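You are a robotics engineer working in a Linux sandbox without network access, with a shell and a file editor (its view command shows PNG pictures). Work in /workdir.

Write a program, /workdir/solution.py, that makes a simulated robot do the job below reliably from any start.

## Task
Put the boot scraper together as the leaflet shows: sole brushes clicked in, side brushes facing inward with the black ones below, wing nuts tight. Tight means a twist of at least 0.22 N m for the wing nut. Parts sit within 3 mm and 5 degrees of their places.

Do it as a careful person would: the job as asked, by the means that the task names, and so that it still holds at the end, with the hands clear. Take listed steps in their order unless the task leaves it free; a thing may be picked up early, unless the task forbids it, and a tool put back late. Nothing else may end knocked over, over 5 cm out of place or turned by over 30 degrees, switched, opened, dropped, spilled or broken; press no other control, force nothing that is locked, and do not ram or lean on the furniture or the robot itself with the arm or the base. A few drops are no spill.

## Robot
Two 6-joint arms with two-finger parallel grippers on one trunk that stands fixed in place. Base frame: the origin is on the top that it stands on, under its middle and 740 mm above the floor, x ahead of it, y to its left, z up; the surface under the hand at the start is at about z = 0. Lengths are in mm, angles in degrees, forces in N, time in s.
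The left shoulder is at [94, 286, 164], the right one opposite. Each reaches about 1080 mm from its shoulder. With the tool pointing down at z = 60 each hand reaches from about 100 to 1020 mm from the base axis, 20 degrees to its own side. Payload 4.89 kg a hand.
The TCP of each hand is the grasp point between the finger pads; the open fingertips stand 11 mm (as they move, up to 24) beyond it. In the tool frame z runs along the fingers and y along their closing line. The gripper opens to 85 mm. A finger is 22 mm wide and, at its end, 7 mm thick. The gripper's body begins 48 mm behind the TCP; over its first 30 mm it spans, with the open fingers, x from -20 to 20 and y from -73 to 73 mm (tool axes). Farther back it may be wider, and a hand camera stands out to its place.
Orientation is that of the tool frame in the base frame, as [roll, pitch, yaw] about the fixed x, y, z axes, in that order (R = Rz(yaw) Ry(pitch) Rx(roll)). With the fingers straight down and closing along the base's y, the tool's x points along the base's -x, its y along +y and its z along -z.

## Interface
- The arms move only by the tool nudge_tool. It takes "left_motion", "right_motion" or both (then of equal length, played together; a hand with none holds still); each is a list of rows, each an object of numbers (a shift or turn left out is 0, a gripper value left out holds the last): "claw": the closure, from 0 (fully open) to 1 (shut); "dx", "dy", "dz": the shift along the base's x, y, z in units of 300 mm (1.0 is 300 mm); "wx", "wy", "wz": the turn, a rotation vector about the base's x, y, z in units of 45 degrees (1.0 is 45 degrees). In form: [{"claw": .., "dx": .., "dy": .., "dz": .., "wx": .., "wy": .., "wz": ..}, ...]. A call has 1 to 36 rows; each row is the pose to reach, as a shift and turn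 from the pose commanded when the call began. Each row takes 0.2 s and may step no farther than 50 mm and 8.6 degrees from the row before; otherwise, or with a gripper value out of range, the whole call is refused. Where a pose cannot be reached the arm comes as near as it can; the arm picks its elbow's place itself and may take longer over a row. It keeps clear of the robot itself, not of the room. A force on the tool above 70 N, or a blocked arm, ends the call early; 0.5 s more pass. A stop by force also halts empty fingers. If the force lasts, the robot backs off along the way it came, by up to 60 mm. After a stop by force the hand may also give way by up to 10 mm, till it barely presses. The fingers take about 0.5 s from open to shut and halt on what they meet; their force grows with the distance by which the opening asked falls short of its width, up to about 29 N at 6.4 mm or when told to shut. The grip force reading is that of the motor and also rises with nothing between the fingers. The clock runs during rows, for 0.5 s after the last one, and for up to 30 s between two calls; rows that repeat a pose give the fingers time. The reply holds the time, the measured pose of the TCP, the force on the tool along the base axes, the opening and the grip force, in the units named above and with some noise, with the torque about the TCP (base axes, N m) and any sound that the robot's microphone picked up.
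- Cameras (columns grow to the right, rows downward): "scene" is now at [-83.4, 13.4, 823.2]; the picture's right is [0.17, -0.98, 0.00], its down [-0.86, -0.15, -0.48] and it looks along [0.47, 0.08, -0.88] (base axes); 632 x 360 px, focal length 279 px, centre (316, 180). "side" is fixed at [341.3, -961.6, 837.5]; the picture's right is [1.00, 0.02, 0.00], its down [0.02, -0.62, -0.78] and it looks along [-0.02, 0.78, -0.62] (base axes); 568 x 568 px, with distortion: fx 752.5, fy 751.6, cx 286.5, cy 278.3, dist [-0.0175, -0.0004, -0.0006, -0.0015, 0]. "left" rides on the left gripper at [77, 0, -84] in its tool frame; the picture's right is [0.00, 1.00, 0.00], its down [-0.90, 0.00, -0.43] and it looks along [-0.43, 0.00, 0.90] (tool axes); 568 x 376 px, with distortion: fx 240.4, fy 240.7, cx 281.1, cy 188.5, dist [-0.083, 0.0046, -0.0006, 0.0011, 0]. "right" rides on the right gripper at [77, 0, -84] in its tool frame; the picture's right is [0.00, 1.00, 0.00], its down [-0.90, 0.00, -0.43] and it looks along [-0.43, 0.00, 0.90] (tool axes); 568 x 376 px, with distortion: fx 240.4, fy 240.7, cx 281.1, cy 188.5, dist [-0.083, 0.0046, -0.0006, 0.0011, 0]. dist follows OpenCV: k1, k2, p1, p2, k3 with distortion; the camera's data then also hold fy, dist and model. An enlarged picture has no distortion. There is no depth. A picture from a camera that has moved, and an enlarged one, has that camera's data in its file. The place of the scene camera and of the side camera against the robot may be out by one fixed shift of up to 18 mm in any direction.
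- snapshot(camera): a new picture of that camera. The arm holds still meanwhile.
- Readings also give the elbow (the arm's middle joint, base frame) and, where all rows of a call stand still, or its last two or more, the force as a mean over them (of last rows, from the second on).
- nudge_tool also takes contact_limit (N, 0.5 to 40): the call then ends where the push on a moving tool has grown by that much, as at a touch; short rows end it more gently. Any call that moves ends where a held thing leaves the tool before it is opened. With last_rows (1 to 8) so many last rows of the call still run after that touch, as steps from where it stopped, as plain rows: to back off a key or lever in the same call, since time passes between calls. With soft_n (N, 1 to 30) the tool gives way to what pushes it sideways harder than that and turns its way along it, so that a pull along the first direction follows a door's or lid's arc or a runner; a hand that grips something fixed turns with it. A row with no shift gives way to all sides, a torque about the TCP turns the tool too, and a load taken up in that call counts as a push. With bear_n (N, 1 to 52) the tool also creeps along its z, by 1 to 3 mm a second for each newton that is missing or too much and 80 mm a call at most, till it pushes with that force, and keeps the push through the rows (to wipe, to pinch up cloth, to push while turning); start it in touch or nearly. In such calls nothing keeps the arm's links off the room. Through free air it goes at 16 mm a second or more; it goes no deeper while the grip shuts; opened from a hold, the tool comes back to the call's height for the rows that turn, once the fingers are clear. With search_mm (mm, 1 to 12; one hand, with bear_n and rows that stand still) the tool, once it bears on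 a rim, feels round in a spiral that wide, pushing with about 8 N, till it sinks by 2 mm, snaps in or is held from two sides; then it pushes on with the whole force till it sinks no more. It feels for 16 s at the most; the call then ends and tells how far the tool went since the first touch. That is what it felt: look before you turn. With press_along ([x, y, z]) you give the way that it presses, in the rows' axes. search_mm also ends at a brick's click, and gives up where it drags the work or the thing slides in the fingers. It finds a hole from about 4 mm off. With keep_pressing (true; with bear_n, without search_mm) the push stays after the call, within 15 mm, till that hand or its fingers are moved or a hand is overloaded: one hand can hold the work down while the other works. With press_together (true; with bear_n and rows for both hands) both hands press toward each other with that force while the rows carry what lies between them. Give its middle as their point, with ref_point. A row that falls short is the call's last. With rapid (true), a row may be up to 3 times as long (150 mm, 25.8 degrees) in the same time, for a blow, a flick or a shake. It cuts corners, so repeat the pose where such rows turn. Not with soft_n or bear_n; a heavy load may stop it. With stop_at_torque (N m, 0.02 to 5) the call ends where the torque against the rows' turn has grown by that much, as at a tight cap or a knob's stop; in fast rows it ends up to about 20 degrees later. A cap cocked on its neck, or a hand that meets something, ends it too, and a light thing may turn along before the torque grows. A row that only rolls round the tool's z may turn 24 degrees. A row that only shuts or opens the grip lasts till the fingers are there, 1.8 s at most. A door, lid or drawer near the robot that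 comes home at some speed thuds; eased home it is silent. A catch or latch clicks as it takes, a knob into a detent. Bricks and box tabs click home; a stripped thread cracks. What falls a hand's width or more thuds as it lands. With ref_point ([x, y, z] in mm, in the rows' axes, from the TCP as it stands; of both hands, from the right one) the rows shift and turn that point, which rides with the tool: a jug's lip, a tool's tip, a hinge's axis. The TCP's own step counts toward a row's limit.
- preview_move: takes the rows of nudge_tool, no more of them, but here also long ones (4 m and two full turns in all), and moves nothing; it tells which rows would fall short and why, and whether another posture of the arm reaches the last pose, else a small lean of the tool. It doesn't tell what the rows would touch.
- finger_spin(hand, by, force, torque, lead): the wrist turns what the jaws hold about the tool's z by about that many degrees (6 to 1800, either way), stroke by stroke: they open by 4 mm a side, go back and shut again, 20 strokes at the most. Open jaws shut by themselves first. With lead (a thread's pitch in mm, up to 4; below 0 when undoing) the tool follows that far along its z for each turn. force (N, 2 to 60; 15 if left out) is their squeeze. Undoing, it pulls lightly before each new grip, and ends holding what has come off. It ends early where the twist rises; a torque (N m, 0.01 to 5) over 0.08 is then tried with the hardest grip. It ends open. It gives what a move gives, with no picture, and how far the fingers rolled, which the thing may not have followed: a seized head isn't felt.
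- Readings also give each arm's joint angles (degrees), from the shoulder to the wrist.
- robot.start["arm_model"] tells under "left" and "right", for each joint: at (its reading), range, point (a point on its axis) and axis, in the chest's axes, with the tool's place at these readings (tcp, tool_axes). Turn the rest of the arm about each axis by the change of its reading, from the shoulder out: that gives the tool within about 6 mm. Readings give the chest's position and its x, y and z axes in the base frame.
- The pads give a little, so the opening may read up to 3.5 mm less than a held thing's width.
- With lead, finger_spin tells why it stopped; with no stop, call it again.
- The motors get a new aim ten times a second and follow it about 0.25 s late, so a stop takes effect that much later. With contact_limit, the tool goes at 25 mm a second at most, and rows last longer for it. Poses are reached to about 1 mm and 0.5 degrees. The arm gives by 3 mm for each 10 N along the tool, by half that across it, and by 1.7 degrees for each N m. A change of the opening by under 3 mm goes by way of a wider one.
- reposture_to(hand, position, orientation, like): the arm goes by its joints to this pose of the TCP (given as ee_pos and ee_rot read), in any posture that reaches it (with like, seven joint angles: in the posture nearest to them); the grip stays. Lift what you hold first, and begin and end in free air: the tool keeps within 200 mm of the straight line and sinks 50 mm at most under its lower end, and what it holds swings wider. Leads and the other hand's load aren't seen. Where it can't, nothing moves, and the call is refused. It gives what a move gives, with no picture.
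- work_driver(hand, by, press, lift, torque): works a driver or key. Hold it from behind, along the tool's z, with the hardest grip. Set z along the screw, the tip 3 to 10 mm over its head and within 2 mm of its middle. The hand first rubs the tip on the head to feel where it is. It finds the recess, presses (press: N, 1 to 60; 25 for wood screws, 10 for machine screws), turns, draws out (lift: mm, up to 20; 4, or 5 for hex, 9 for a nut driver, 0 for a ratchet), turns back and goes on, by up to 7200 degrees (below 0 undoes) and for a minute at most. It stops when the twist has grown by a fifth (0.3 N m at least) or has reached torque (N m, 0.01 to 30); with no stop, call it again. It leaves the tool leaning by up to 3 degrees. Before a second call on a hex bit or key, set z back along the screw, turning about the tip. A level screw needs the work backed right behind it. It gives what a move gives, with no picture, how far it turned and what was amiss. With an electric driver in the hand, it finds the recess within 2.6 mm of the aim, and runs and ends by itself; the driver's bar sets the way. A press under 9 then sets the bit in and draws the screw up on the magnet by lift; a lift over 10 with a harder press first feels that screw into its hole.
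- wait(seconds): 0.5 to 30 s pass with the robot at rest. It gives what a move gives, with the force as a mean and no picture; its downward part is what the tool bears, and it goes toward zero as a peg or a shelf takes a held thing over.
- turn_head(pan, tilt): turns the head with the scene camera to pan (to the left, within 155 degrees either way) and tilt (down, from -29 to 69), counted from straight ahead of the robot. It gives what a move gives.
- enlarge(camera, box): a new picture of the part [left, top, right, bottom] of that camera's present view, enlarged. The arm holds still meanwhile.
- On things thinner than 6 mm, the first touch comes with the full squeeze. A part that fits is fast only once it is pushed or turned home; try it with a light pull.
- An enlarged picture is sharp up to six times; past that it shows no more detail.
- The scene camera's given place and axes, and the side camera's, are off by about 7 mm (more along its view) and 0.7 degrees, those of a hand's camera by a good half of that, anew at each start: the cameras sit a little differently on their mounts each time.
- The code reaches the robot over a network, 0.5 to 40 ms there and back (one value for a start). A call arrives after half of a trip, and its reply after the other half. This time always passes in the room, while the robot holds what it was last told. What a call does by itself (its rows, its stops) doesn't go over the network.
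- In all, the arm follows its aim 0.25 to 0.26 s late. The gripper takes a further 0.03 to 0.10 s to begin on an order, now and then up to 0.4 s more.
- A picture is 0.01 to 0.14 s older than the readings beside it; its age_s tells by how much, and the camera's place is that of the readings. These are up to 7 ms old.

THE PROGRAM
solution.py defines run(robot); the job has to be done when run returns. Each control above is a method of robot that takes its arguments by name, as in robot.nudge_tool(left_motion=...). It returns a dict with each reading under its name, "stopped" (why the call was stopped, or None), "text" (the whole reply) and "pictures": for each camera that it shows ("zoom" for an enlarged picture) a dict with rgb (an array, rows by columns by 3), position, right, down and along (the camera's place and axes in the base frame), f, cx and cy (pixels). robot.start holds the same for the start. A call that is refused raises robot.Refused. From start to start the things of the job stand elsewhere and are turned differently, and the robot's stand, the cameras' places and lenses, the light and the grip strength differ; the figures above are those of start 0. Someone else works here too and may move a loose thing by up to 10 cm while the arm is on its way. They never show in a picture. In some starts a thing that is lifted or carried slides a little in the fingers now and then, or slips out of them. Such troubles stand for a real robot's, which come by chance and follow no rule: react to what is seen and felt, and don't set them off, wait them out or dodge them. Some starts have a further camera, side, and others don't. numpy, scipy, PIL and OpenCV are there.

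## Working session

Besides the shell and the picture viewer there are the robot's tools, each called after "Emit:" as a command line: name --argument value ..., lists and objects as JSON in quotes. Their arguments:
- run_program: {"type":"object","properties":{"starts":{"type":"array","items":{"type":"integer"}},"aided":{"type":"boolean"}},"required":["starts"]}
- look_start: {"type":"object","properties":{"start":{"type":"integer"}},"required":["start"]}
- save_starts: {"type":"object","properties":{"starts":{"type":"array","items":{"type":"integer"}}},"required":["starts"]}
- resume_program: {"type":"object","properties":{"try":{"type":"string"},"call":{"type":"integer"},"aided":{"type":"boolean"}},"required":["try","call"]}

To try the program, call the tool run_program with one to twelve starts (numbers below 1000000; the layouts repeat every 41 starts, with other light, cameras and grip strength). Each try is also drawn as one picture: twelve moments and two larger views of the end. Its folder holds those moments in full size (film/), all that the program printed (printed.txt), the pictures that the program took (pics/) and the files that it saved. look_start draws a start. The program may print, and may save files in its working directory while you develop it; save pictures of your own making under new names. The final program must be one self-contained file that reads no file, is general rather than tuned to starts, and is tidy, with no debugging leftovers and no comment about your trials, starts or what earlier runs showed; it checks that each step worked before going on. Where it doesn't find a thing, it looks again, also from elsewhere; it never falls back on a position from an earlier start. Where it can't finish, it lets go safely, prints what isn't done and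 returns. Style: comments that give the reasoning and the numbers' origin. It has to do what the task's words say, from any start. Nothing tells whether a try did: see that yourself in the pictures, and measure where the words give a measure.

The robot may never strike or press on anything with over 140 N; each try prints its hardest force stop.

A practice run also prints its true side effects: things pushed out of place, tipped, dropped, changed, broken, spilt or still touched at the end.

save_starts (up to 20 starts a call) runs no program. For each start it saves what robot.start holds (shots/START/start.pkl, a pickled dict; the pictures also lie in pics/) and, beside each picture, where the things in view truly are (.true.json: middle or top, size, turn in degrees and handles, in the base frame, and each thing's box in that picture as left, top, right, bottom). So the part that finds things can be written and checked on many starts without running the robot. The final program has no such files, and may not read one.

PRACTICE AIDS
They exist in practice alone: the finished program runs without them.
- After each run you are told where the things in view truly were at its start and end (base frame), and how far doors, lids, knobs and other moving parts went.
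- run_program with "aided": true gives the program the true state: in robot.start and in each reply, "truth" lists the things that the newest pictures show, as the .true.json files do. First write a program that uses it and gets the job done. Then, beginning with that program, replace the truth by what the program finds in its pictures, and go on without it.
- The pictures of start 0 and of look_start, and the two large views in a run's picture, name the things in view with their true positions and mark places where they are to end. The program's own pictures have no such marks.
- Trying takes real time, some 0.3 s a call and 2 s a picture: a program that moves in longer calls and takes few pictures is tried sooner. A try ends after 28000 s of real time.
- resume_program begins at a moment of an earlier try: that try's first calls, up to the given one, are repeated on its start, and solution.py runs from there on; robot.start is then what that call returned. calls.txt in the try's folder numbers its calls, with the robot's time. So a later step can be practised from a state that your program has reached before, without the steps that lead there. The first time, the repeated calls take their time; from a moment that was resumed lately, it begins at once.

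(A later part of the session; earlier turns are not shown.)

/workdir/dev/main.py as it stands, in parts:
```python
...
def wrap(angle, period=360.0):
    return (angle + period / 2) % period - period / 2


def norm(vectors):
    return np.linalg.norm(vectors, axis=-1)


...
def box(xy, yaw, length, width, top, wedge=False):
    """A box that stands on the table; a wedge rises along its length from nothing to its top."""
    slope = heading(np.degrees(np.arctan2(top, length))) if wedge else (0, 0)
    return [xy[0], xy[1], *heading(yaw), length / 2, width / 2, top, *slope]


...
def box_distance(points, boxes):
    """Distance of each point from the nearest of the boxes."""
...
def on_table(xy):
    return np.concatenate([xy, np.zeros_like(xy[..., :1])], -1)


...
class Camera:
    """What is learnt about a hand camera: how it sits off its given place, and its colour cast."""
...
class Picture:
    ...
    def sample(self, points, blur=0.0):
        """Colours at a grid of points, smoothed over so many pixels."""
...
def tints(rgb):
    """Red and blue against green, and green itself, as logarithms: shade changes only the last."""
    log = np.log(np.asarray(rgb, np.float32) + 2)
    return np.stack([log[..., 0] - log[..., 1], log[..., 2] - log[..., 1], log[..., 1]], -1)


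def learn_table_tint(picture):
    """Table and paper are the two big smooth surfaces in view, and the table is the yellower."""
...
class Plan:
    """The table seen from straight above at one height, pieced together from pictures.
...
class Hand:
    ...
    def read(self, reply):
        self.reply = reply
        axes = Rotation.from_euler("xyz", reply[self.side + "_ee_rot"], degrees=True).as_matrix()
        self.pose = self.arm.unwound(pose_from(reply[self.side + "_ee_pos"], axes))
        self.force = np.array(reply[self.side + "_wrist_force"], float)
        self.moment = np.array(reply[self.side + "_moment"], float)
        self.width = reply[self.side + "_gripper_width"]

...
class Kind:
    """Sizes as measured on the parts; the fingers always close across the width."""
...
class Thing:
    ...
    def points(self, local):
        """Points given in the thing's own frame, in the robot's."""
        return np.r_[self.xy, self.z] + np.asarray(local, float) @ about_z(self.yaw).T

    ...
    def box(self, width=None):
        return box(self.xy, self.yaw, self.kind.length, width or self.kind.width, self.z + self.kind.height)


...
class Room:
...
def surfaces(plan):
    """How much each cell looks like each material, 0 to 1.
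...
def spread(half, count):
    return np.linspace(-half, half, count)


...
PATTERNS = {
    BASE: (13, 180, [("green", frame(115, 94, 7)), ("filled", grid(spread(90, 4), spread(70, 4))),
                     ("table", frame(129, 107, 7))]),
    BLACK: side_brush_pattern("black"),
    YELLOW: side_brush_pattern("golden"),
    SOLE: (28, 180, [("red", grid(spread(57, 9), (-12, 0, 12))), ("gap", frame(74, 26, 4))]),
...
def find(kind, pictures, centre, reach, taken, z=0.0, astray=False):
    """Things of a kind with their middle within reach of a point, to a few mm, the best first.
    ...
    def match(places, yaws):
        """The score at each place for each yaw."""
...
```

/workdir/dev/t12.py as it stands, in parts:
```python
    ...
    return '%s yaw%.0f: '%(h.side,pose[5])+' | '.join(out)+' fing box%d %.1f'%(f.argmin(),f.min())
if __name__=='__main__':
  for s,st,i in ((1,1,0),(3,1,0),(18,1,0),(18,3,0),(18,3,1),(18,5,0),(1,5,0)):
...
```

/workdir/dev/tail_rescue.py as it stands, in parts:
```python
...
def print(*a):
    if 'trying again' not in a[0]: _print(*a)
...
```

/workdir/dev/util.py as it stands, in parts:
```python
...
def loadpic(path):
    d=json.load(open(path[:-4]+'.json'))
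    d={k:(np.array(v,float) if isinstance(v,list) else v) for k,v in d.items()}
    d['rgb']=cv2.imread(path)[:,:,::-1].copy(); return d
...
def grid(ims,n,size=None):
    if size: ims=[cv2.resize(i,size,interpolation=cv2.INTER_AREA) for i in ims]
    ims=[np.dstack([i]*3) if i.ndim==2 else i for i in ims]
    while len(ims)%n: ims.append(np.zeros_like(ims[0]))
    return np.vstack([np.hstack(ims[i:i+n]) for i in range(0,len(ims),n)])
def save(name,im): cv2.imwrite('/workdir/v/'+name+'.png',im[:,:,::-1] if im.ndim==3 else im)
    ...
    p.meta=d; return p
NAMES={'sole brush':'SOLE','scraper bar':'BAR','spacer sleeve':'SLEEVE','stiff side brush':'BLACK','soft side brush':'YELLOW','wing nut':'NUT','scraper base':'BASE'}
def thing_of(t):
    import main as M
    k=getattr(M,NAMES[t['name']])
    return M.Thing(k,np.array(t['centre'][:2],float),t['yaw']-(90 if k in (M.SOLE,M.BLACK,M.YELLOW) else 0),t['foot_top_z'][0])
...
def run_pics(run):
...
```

View /workdir/v/a.png

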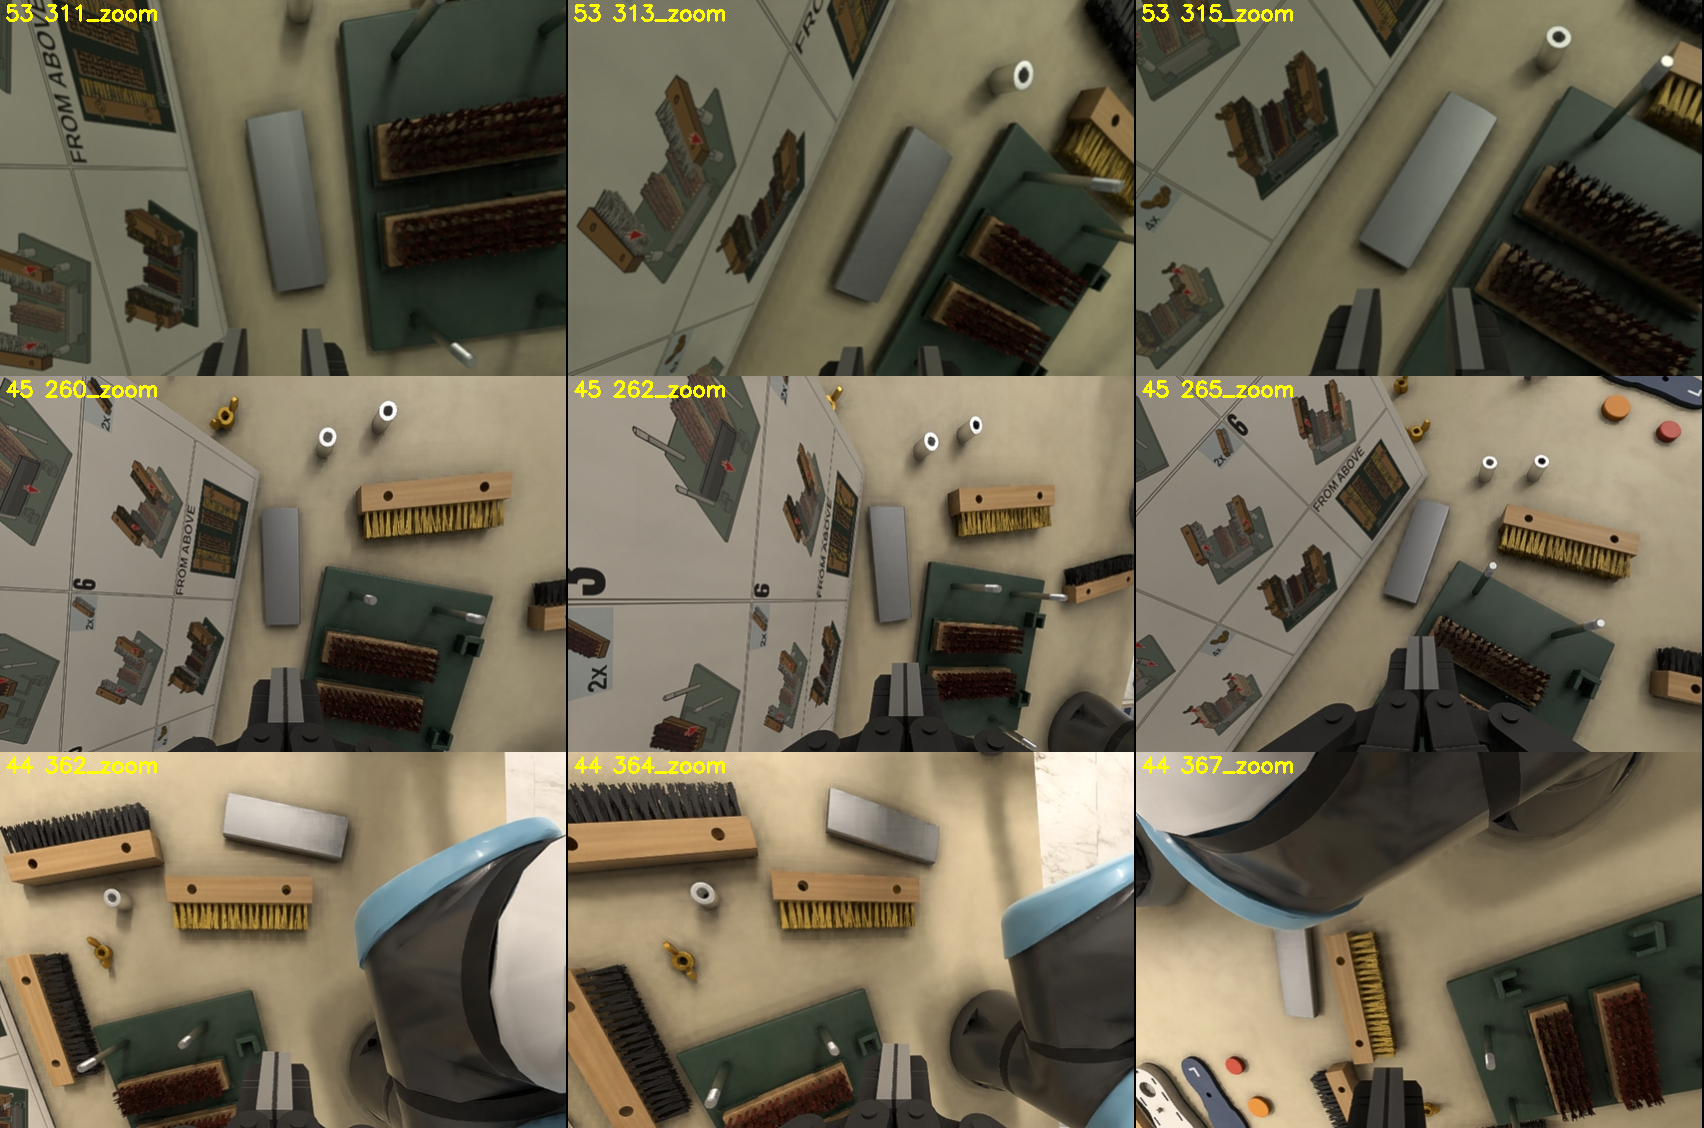

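```bash
cd /workdir/runs; grep -A14 "PICK left scraper" 023_start45/all.txt | cut -c1-120 | head -14; python3 - <<'EOF'
import re,glob,numpy as np
E=[]
for f in glob.glob('/workdir/runs/020_*/all.txt'):
    L=open(f).read().split('\n')
    for i,l in enumerate(L):
        if '  inspect' in l and 'TROUBLE' not in l:
            rows=[]
            for m in L[i+1:i+30]:
                g=re.match(r"   (\d+) [\d.]+ \w r(\d+) (\{.*?\})? \[(.*?)\] \[(.*?)\].* w ([\d.]+)",m)
                if not g: break
                rows.append((bool(g[3]),np.array(eval(g[4])),float(g[6])))
            c=[k for k,r in enumerate(rows) if r[0]]
            if len(c)<2: continue
            end=next((k for k in range(c[1],len(rows)) if rows[k][2]<rows[0][2]-4),None)
            if end is None: continue
            fin=rows[end-1][1]
            E.append([*(rows[c[0]][1]-fin)[:2],*(rows[c[1]][1]-fin),c[1]-c[0]-1,end-c[1]-1])
E=np.array(E); print(len(E),'std',E.std(0).round(2),'mean',E.mean(0).round(2),'corr',np.corrcoef(E[:,0],E[:,2])[0,1],np.corrcoef(E[:,1],E[:,3])[0,1]); print(np.percentile(np.abs(E[:,2:5]).max(1),[50,90,99,100]))
EOF
```

```text
 206   330 PICK left scraper  (467 175 z0 y103) 1.00 local [ 0.   0.  41.9  0.   0.   0. ] open 30 cost 0
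   207 334.4 l r14  [468.4, 173.6, 176.9] [179.9, 0.2, -76.8] F [0.3, 0.0, -0.3] M [-0.06, -0.03, -0.02] w 30.7  
   208 338.1 l r11 {'contact_limit': 7.0} [468.1, 172.7, 109.6] [179.9, 0.1, -76.9] F [-0.9, -0.2, -0.5] M [0.0, 0.05, -
 209   338   inspect [0.1 0.7] -0.60 true-est [-0.4 -0.3] dz 0.0 yaw -0.5 tilt 0
   210 340.3 l r7 {'contact_limit': 7.0} [467.7, 174.2, 85.5] [179.8, 0.2, -77.4] F [-0.4, -0.1, 0.0] M [0.01, 0.01, 0.0
   211 341.1 l r1  [467.3, 175.2, 86.3] [179.8, 0.1, -77.4] F [0.6, 0.3, 0.5] M [-0.01, 0.02, -0.03] w 30.7  
   212 344.0 l r9 {'contact_limit': 7.0} [467.7, 173.6, 38.0] [179.8, 0.2, -77.4] F [0.9, 0.3, -0.3] M [0.0, 0.0, 0.01] 
   213 344.7 l r1  [468.4, 174.9, 40.8] [179.8, 0.1, -77.4] F [-0.8, -0.8, 1.8] M [0.01, -0.04, 0.03] w 30.7  
   214 345.4 l r1  [466.7, 176.2, 42.1] [-179.6, -0.3, -77.4] F [0.3, 0.0, 0.7] M [0.01, 0.0, -0.02] w 30.7  
   215 346.2 l r1  [467.5, 176.6, 42.1] [179.8, 0.2, -77.4] F [0.2, -0.4, 0.5] M [-0.01, -0.01, 0.02] w 30.7  
   216 346.9 l r1  [468.0, 175.5, 42.0] [179.8, 0.2, -77.4] F [0.3, -0.1, 0.4] M [0.01, -0.02, 0.03] w 30.7  
   217 347.9 l r1  [466.8, 175.4, 42.1] [179.9, -0.3, -77.4] F [0.0, 0.5, -0.4] M [0.03, 0.0, -0.02] w 12.0  
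 218   348   in hand [-0.11  0.51  0.37] w 12.00 true-est [-1.1  0.1] dz 0.0 yaw -0.6 tilt 0
   219 351.3 l r13  [468.4, 173.5, 177.3] [179.9, -0.3, -77.4] F [0.9, -0.1, -1.4] M [-0.03, -0.02, 0.01] w 12.0  
206 std [1.11 1.1  1.1  1.02 1.38 0.65 1.8 ] mean [ 0.16  0.07  0.01  0.1  -0.42  0.42  1.73] corr 0.7959998842816983 0.8387827040590402
[1.    3.    5.275 5.7  ]
```

```bash
cd /workdir/dev; cat > t35.py <<'EOF'
from util import *; import main as M
np.set_printoptions(precision=1,suppress=True,linewidth=200)
def pics(run,ns):
    out=[]
    cams={}
    for side in('left','right'):
        c=M.Camera(); M.learn_table_tint(M.Picture(loadpic(f'/workdir/runs/{run}/pics/000_{side}.png'),c)); cams[side]=c
    for n in ns:
        f=glob.glob(f'/workdir/runs/{run}/pics/{n:03d}_*.png')[0]; d=loadpic(f)
        best=None
        for side,c in cams.items():
            p=M.Picture(d,c); t=M.tints(p.rgb[::4,::4]).reshape(-1,3)-c.table_tint; s=(M.norm(t[:,:2])<.04).mean()
            if best is None or s>best[0]: best=(s,p)
        out.append(best[1])
    return out
if __name__=='__main__':
    FLAT=M.Kind('scraper bar',130,42,12,58,2,M.BAR)
    M.PATTERNS[FLAT]=(12,180,[("grey",M.grid(M.spread(60,9),(-16,-6,6,16))),("ground",M.grid(M.spread(55,5),(-26,))),("ground",M.grid(M.spread(55,5),(26,))),("ground",M.grid((-70,70),(-12,12)))])
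    ims=[]
    for run,ns,xy in (('023_start53',(311,313,315,317),(470,250)),('023_start45',(260,262,265,267),(468,174)),('023_start44',(362,364,367,369),(130,20)),('023_start46',(331,333,335,337),(220,280))):
        for p in pics(run,ns):
            f=M.find(FLAT,[p],np.array(xy,float),140,[M.box((0,0),0,1,1,1)],0,True)
            if not f: ims.append(np.zeros((250,400,3),np.uint8)); print(run,None); continue
            t=f[0]; t.yaw=M.wrap(t.yaw,180); print(run,t.xy,round(t.yaw),round(t.score,2),[round(g.score,2) for g in f[1:3]])
            X,Y=np.meshgrid(np.arange(-80,80,.4),np.arange(-30,30,.4)); im=p.sample(t.points(np.stack([X,Y,0*X+12],-1)))
            prof=np.log(im[:,70:330,1].mean(1)); c=np.zeros((100,400,3),np.uint8)
            cv2.polylines(c,[np.c_[np.arange(150)*400/150,np.clip(50-100*(prof-prof[75]),0,99)].astype(np.int32)],False,(255,255,0))
            ims.append(np.vstack([im.astype(np.uint8),c]))
    save('a',grid(ims,4))
EOF
python3 t35.py
```

```text
023_start53 [465.8 252.5] 89 1.0 [0.4, 0.38]
023_start53 [467.  254.2] 90 0.8 []
023_start53 [464.  254.6] 90 1.0 [0.45, 0.37]
023_start53 [464.1 255.2] 90 1.0 [0.37, 0.31]
023_start45 [474.2 168.7] -79 1.0 [0.52, 0.4]
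023_start45 [475.2 168.2] -78 1.0 [0.55]
023_start45 [473.6 167.9] -79 1.0 [0.4, 0.38]
023_start45 [474.2 167.6] -79 1.0 [0.46, 0.42]
023_start44 [172.  120.8] -22 0.98 []
023_start44 [173.3 121.4] -22 1.0 []
023_start44 [168.1 114.9] -21 0.86 [0.5]
023_start44 [165.1 116.7] -22 1.0 []
023_start46 [208.7 296.6] 75 1.0 [0.31]
023_start46 [210.1 295.9] 74 1.0 [0.36]
023_start46 [205.3 294.7] 75 0.99 [0.32]
023_start46 [205.  293.8] 74 1.0 [0.59]
```

View /workdir/v/a.png

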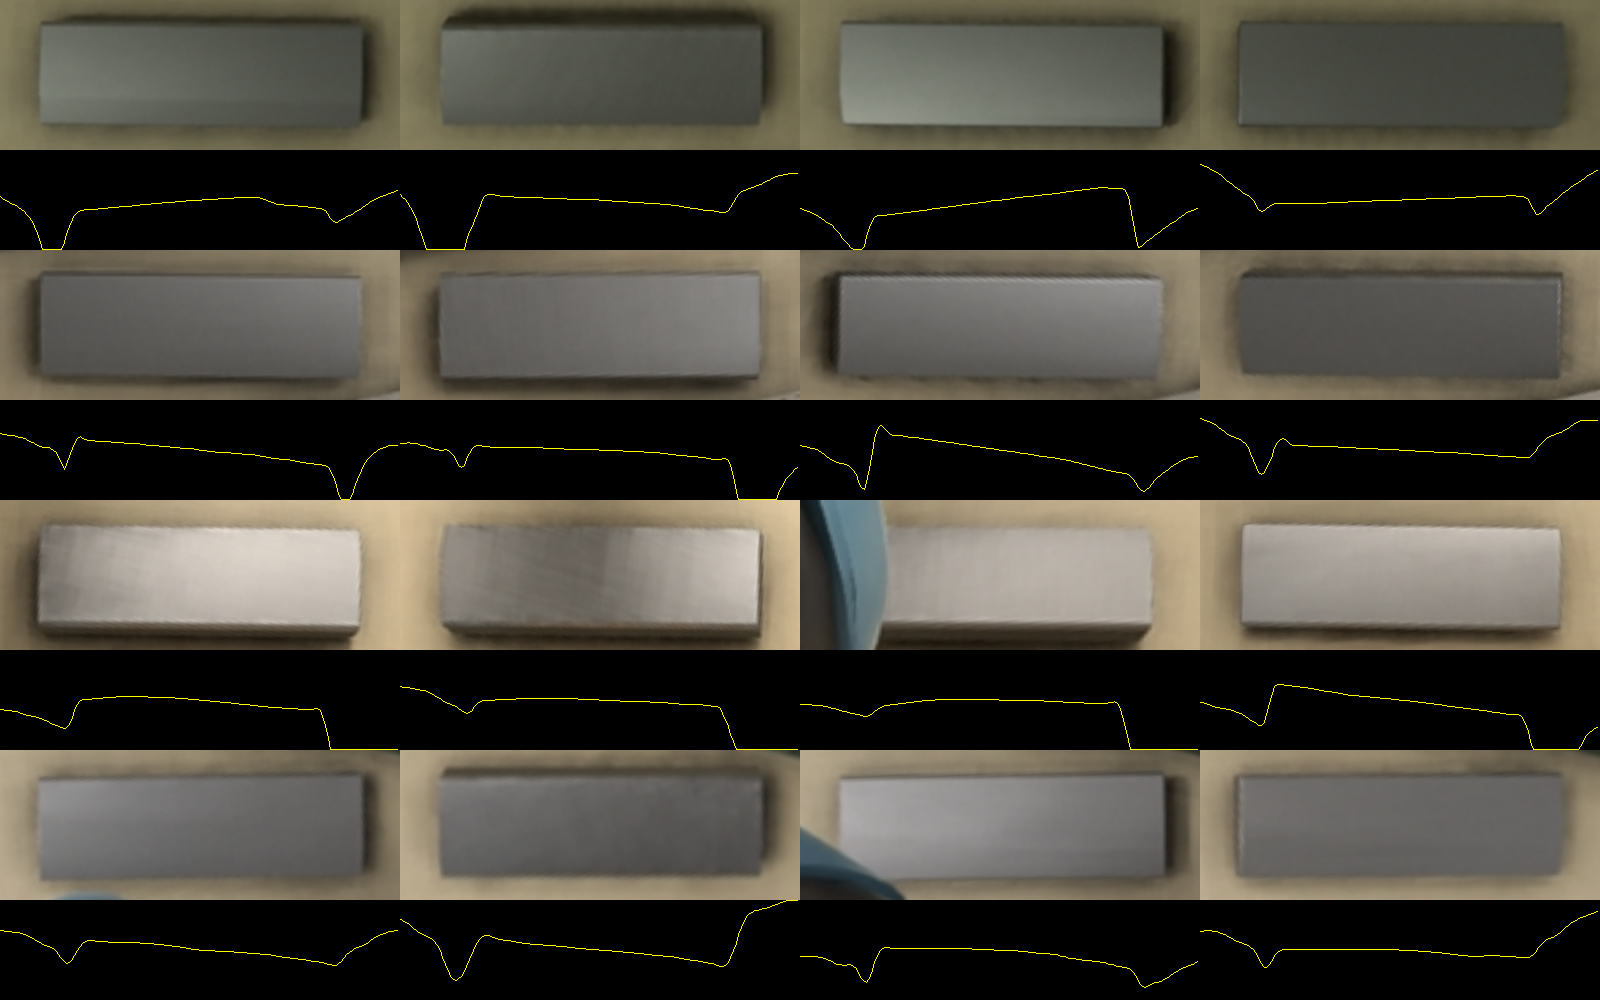

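```bash
cd /workdir/dev; grep -E "calibrate|pulled" ../runs/023_start50/log.txt; grep -h " 45 \['\*wing nut" ../runs/023_*/log.txt | sed -E "s/.* 45 \['//; s/'.*//" | grep " z0 " | cut -c1-90 | head -20; cat > t36.py <<'EOF'
from util import *; import main as M
P=run_pics('023_start42'); L=[p for p in P if p.tag=='look_round' and 150<p.n<200 or p.tag=='calibrate' and p.meta['how']=='snapshot']
ims=[]
b=[p for p in P if p.tag=='inspect'][0].base
last={p.meta['side']:p.camera.mount for p in P if p.n<200}
for p in [p for p in P if p.tag=='look_down'][:16]:
    p.camera.mount=last[p.meta['side']]
P2=run_pics('023_start54'); L=[p for p in P2 if p.tag=='look_round' and p.arg[2]==170][:4]
for p in L:
    X,Y=np.meshgrid(np.arange(-100,100,.25),np.arange(-110,-50,.25)); im=np.clip(p.sample(p.base.points(np.stack([X,Y,0*X+33],-1)))*3,0,255).astype(np.uint8)
    for x in range(-80,81,10): im[::6,int((x+100)*4)]=(255,0,0) if x%50==0 else (255,255,0)
    for y in (-93,-81,-69): im[int((y+110)*4),::6]=(0,255,255)
    ims.append(im)
save('a',grid(ims,2))
EOF
python3 t36.py
```

```text
  73    67 calibrate True [259.  124.9] 271.03 0.22 true-est [1.  0.1] dz -0.2 yaw -0.0 tilt 0
*wing nut (269 -75 z0 y-0) 0.99 true-est [ 0.5 -1. ] dz -0.5 yaw -0.8 tilt 0
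*wing nut (295 308 z0 y46) 0.99 true-est [-0.2 -0.2] dz -0.5 yaw -0.3 tilt 0
*wing nut (71 -54 z0 y34) 0.79 true-est [-0.7 -0.6] dz -0.5 yaw -0.3 tilt 0
*wing nut (271 -65 z0 y164) 0.98 true-est [1.2 0.3] dz -0.5 yaw -0.5 tilt 0
*wing nut (288 302 z0 y45) 0.98 true-est [-1.8  0.1] dz -0.5 yaw 0.3 tilt 0
*wing nut (304 300 z0 y73) 0.96 true-est [-0.2 -0.5] dz -0.5 yaw 0.6 tilt 180
```

View /workdir/v/a.png

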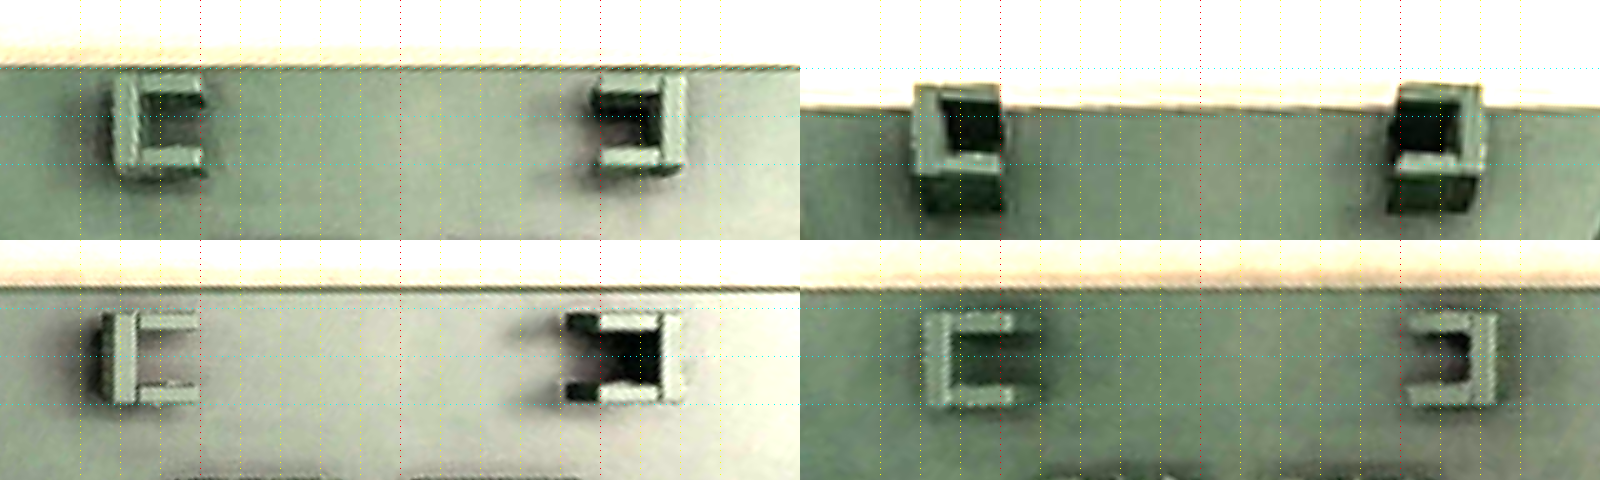

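```bash
cd /workdir/dev; cat > t37.py <<'EOF'
from util import *; import main as M
np.set_printoptions(precision=2,suppress=True,linewidth=200)
for run in sorted(glob.glob('/workdir/runs/020_*'))+['/023_start42','/023_start54']:
    P=[p for p in run_pics(os.path.basename(run)) if p.tag in('look_down','look_round') and p.meta['how']=='zoom'][:40]
    A={'wing nut':[], 'soft side brush':[]}
    for p in P:
        for t in p.meta['truth']:
            if t['name'] in A and t['centre'][2]<20:
                th=thing_of(t); plan=M.Plan([p],th.xy-90,th.xy+90,13 if th.kind is M.NUT else 24,1.5); S=M.surfaces(plan)
                bare=plan.tint[plan.seen&(M.norm(plan.tint[...,:2])<.08)&(plan.tint[...,2]>-1.2)]
                if len(bare)<500: continue
                m=(M.box_distance(M.on_table(plan.xy),[th.box()])<1)&(S['golden']>.9)&plan.seen
                T=(plan.tint-np.median(bare,0))[m]; A[t['name']]+=list(T)
    s=os.path.basename(run)
    for k,v in A.items():
        v=np.array(v); r=v[:,0]+.1*v[:,1]; s+=' | %s red %s blue %s'%(k[:4],np.percentile(v[:,0],[10,50,90]),np.percentile(v[:,1],[10,50,90]))
    print(s)
EOF
python3 t37.py
```

```text
020_start11 | wing red [0.14 0.2  0.26] blue [-1.1  -0.77 -0.51] | soft red [0.11 0.13 0.19] blue [-0.97 -0.63 -0.49]
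020_start12 | wing red [0.15 0.19 0.25] blue [-1.02 -0.75 -0.51] | soft red [0.11 0.13 0.22] blue [-1.   -0.62 -0.48]
020_start13 | wing red [0.15 0.2  0.24] blue [-0.99 -0.77 -0.52] | soft red [0.1  0.13 0.21] blue [-0.9  -0.6  -0.48]
020_start14 | wing red [0.09 0.19 0.26] blue [-1.08 -0.73 -0.5 ] | soft red [0.1  0.13 0.21] blue [-0.91 -0.59 -0.46]
020_start15 | wing red [0.15 0.2  0.27] blue [-1.04 -0.74 -0.51] | soft red [0.1  0.13 0.21] blue [-0.97 -0.63 -0.48]
020_start16 | wing red [0.14 0.2  0.26] blue [-0.96 -0.73 -0.49] | soft red [0.1  0.13 0.23] blue [-0.91 -0.6  -0.48]
020_start17 | wing red [0.14 0.19 0.26] blue [-1.07 -0.75 -0.52] | soft red [0.11 0.13 0.21] blue [-0.89 -0.6  -0.48]
020_start18 | wing red [0.15 0.2  0.27] blue [-1.1  -0.78 -0.51] | soft red [0.1  0.13 0.23] blue [-1.   -0.62 -0.48]
020_start2 | wing red [0.14 0.19 0.25] blue [-0.97 -0.7  -0.51] | soft red [0.1  0.12 0.2 ] blue [-0.9  -0.59 -0.47]
020_start3 | wing red [0.15 0.2  0.27] blue [-1.03 -0.77 -0.52] | soft red [0.1  0.14 0.25] blue [-0.92 -0.62 -0.48]
020_start5 | wing red [0.15 0.19 0.28] blue [-1.14 -0.75 -0.52] | soft red [0.11 0.14 0.22] blue [-1.   -0.65 -0.5 ]
020_start9 | wing red [0.15 0.2  0.26] blue [-0.99 -0.74 -0.52] | soft red [0.1  0.13 0.23] blue [-0.87 -0.57 -0.46]
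023_start42 | wing red [0.16 0.21 0.27] blue [-1.14 -0.8  -0.53] | soft red [0.11 0.14 0.23] blue [-0.91 -0.63 -0.49]
023_start54 | wing red [0.14 0.21 0.27] blue [-1.14 -0.77 -0.51] | soft red [0.1  0.14 0.22] blue [-0.87 -0.6  -0.46]
```

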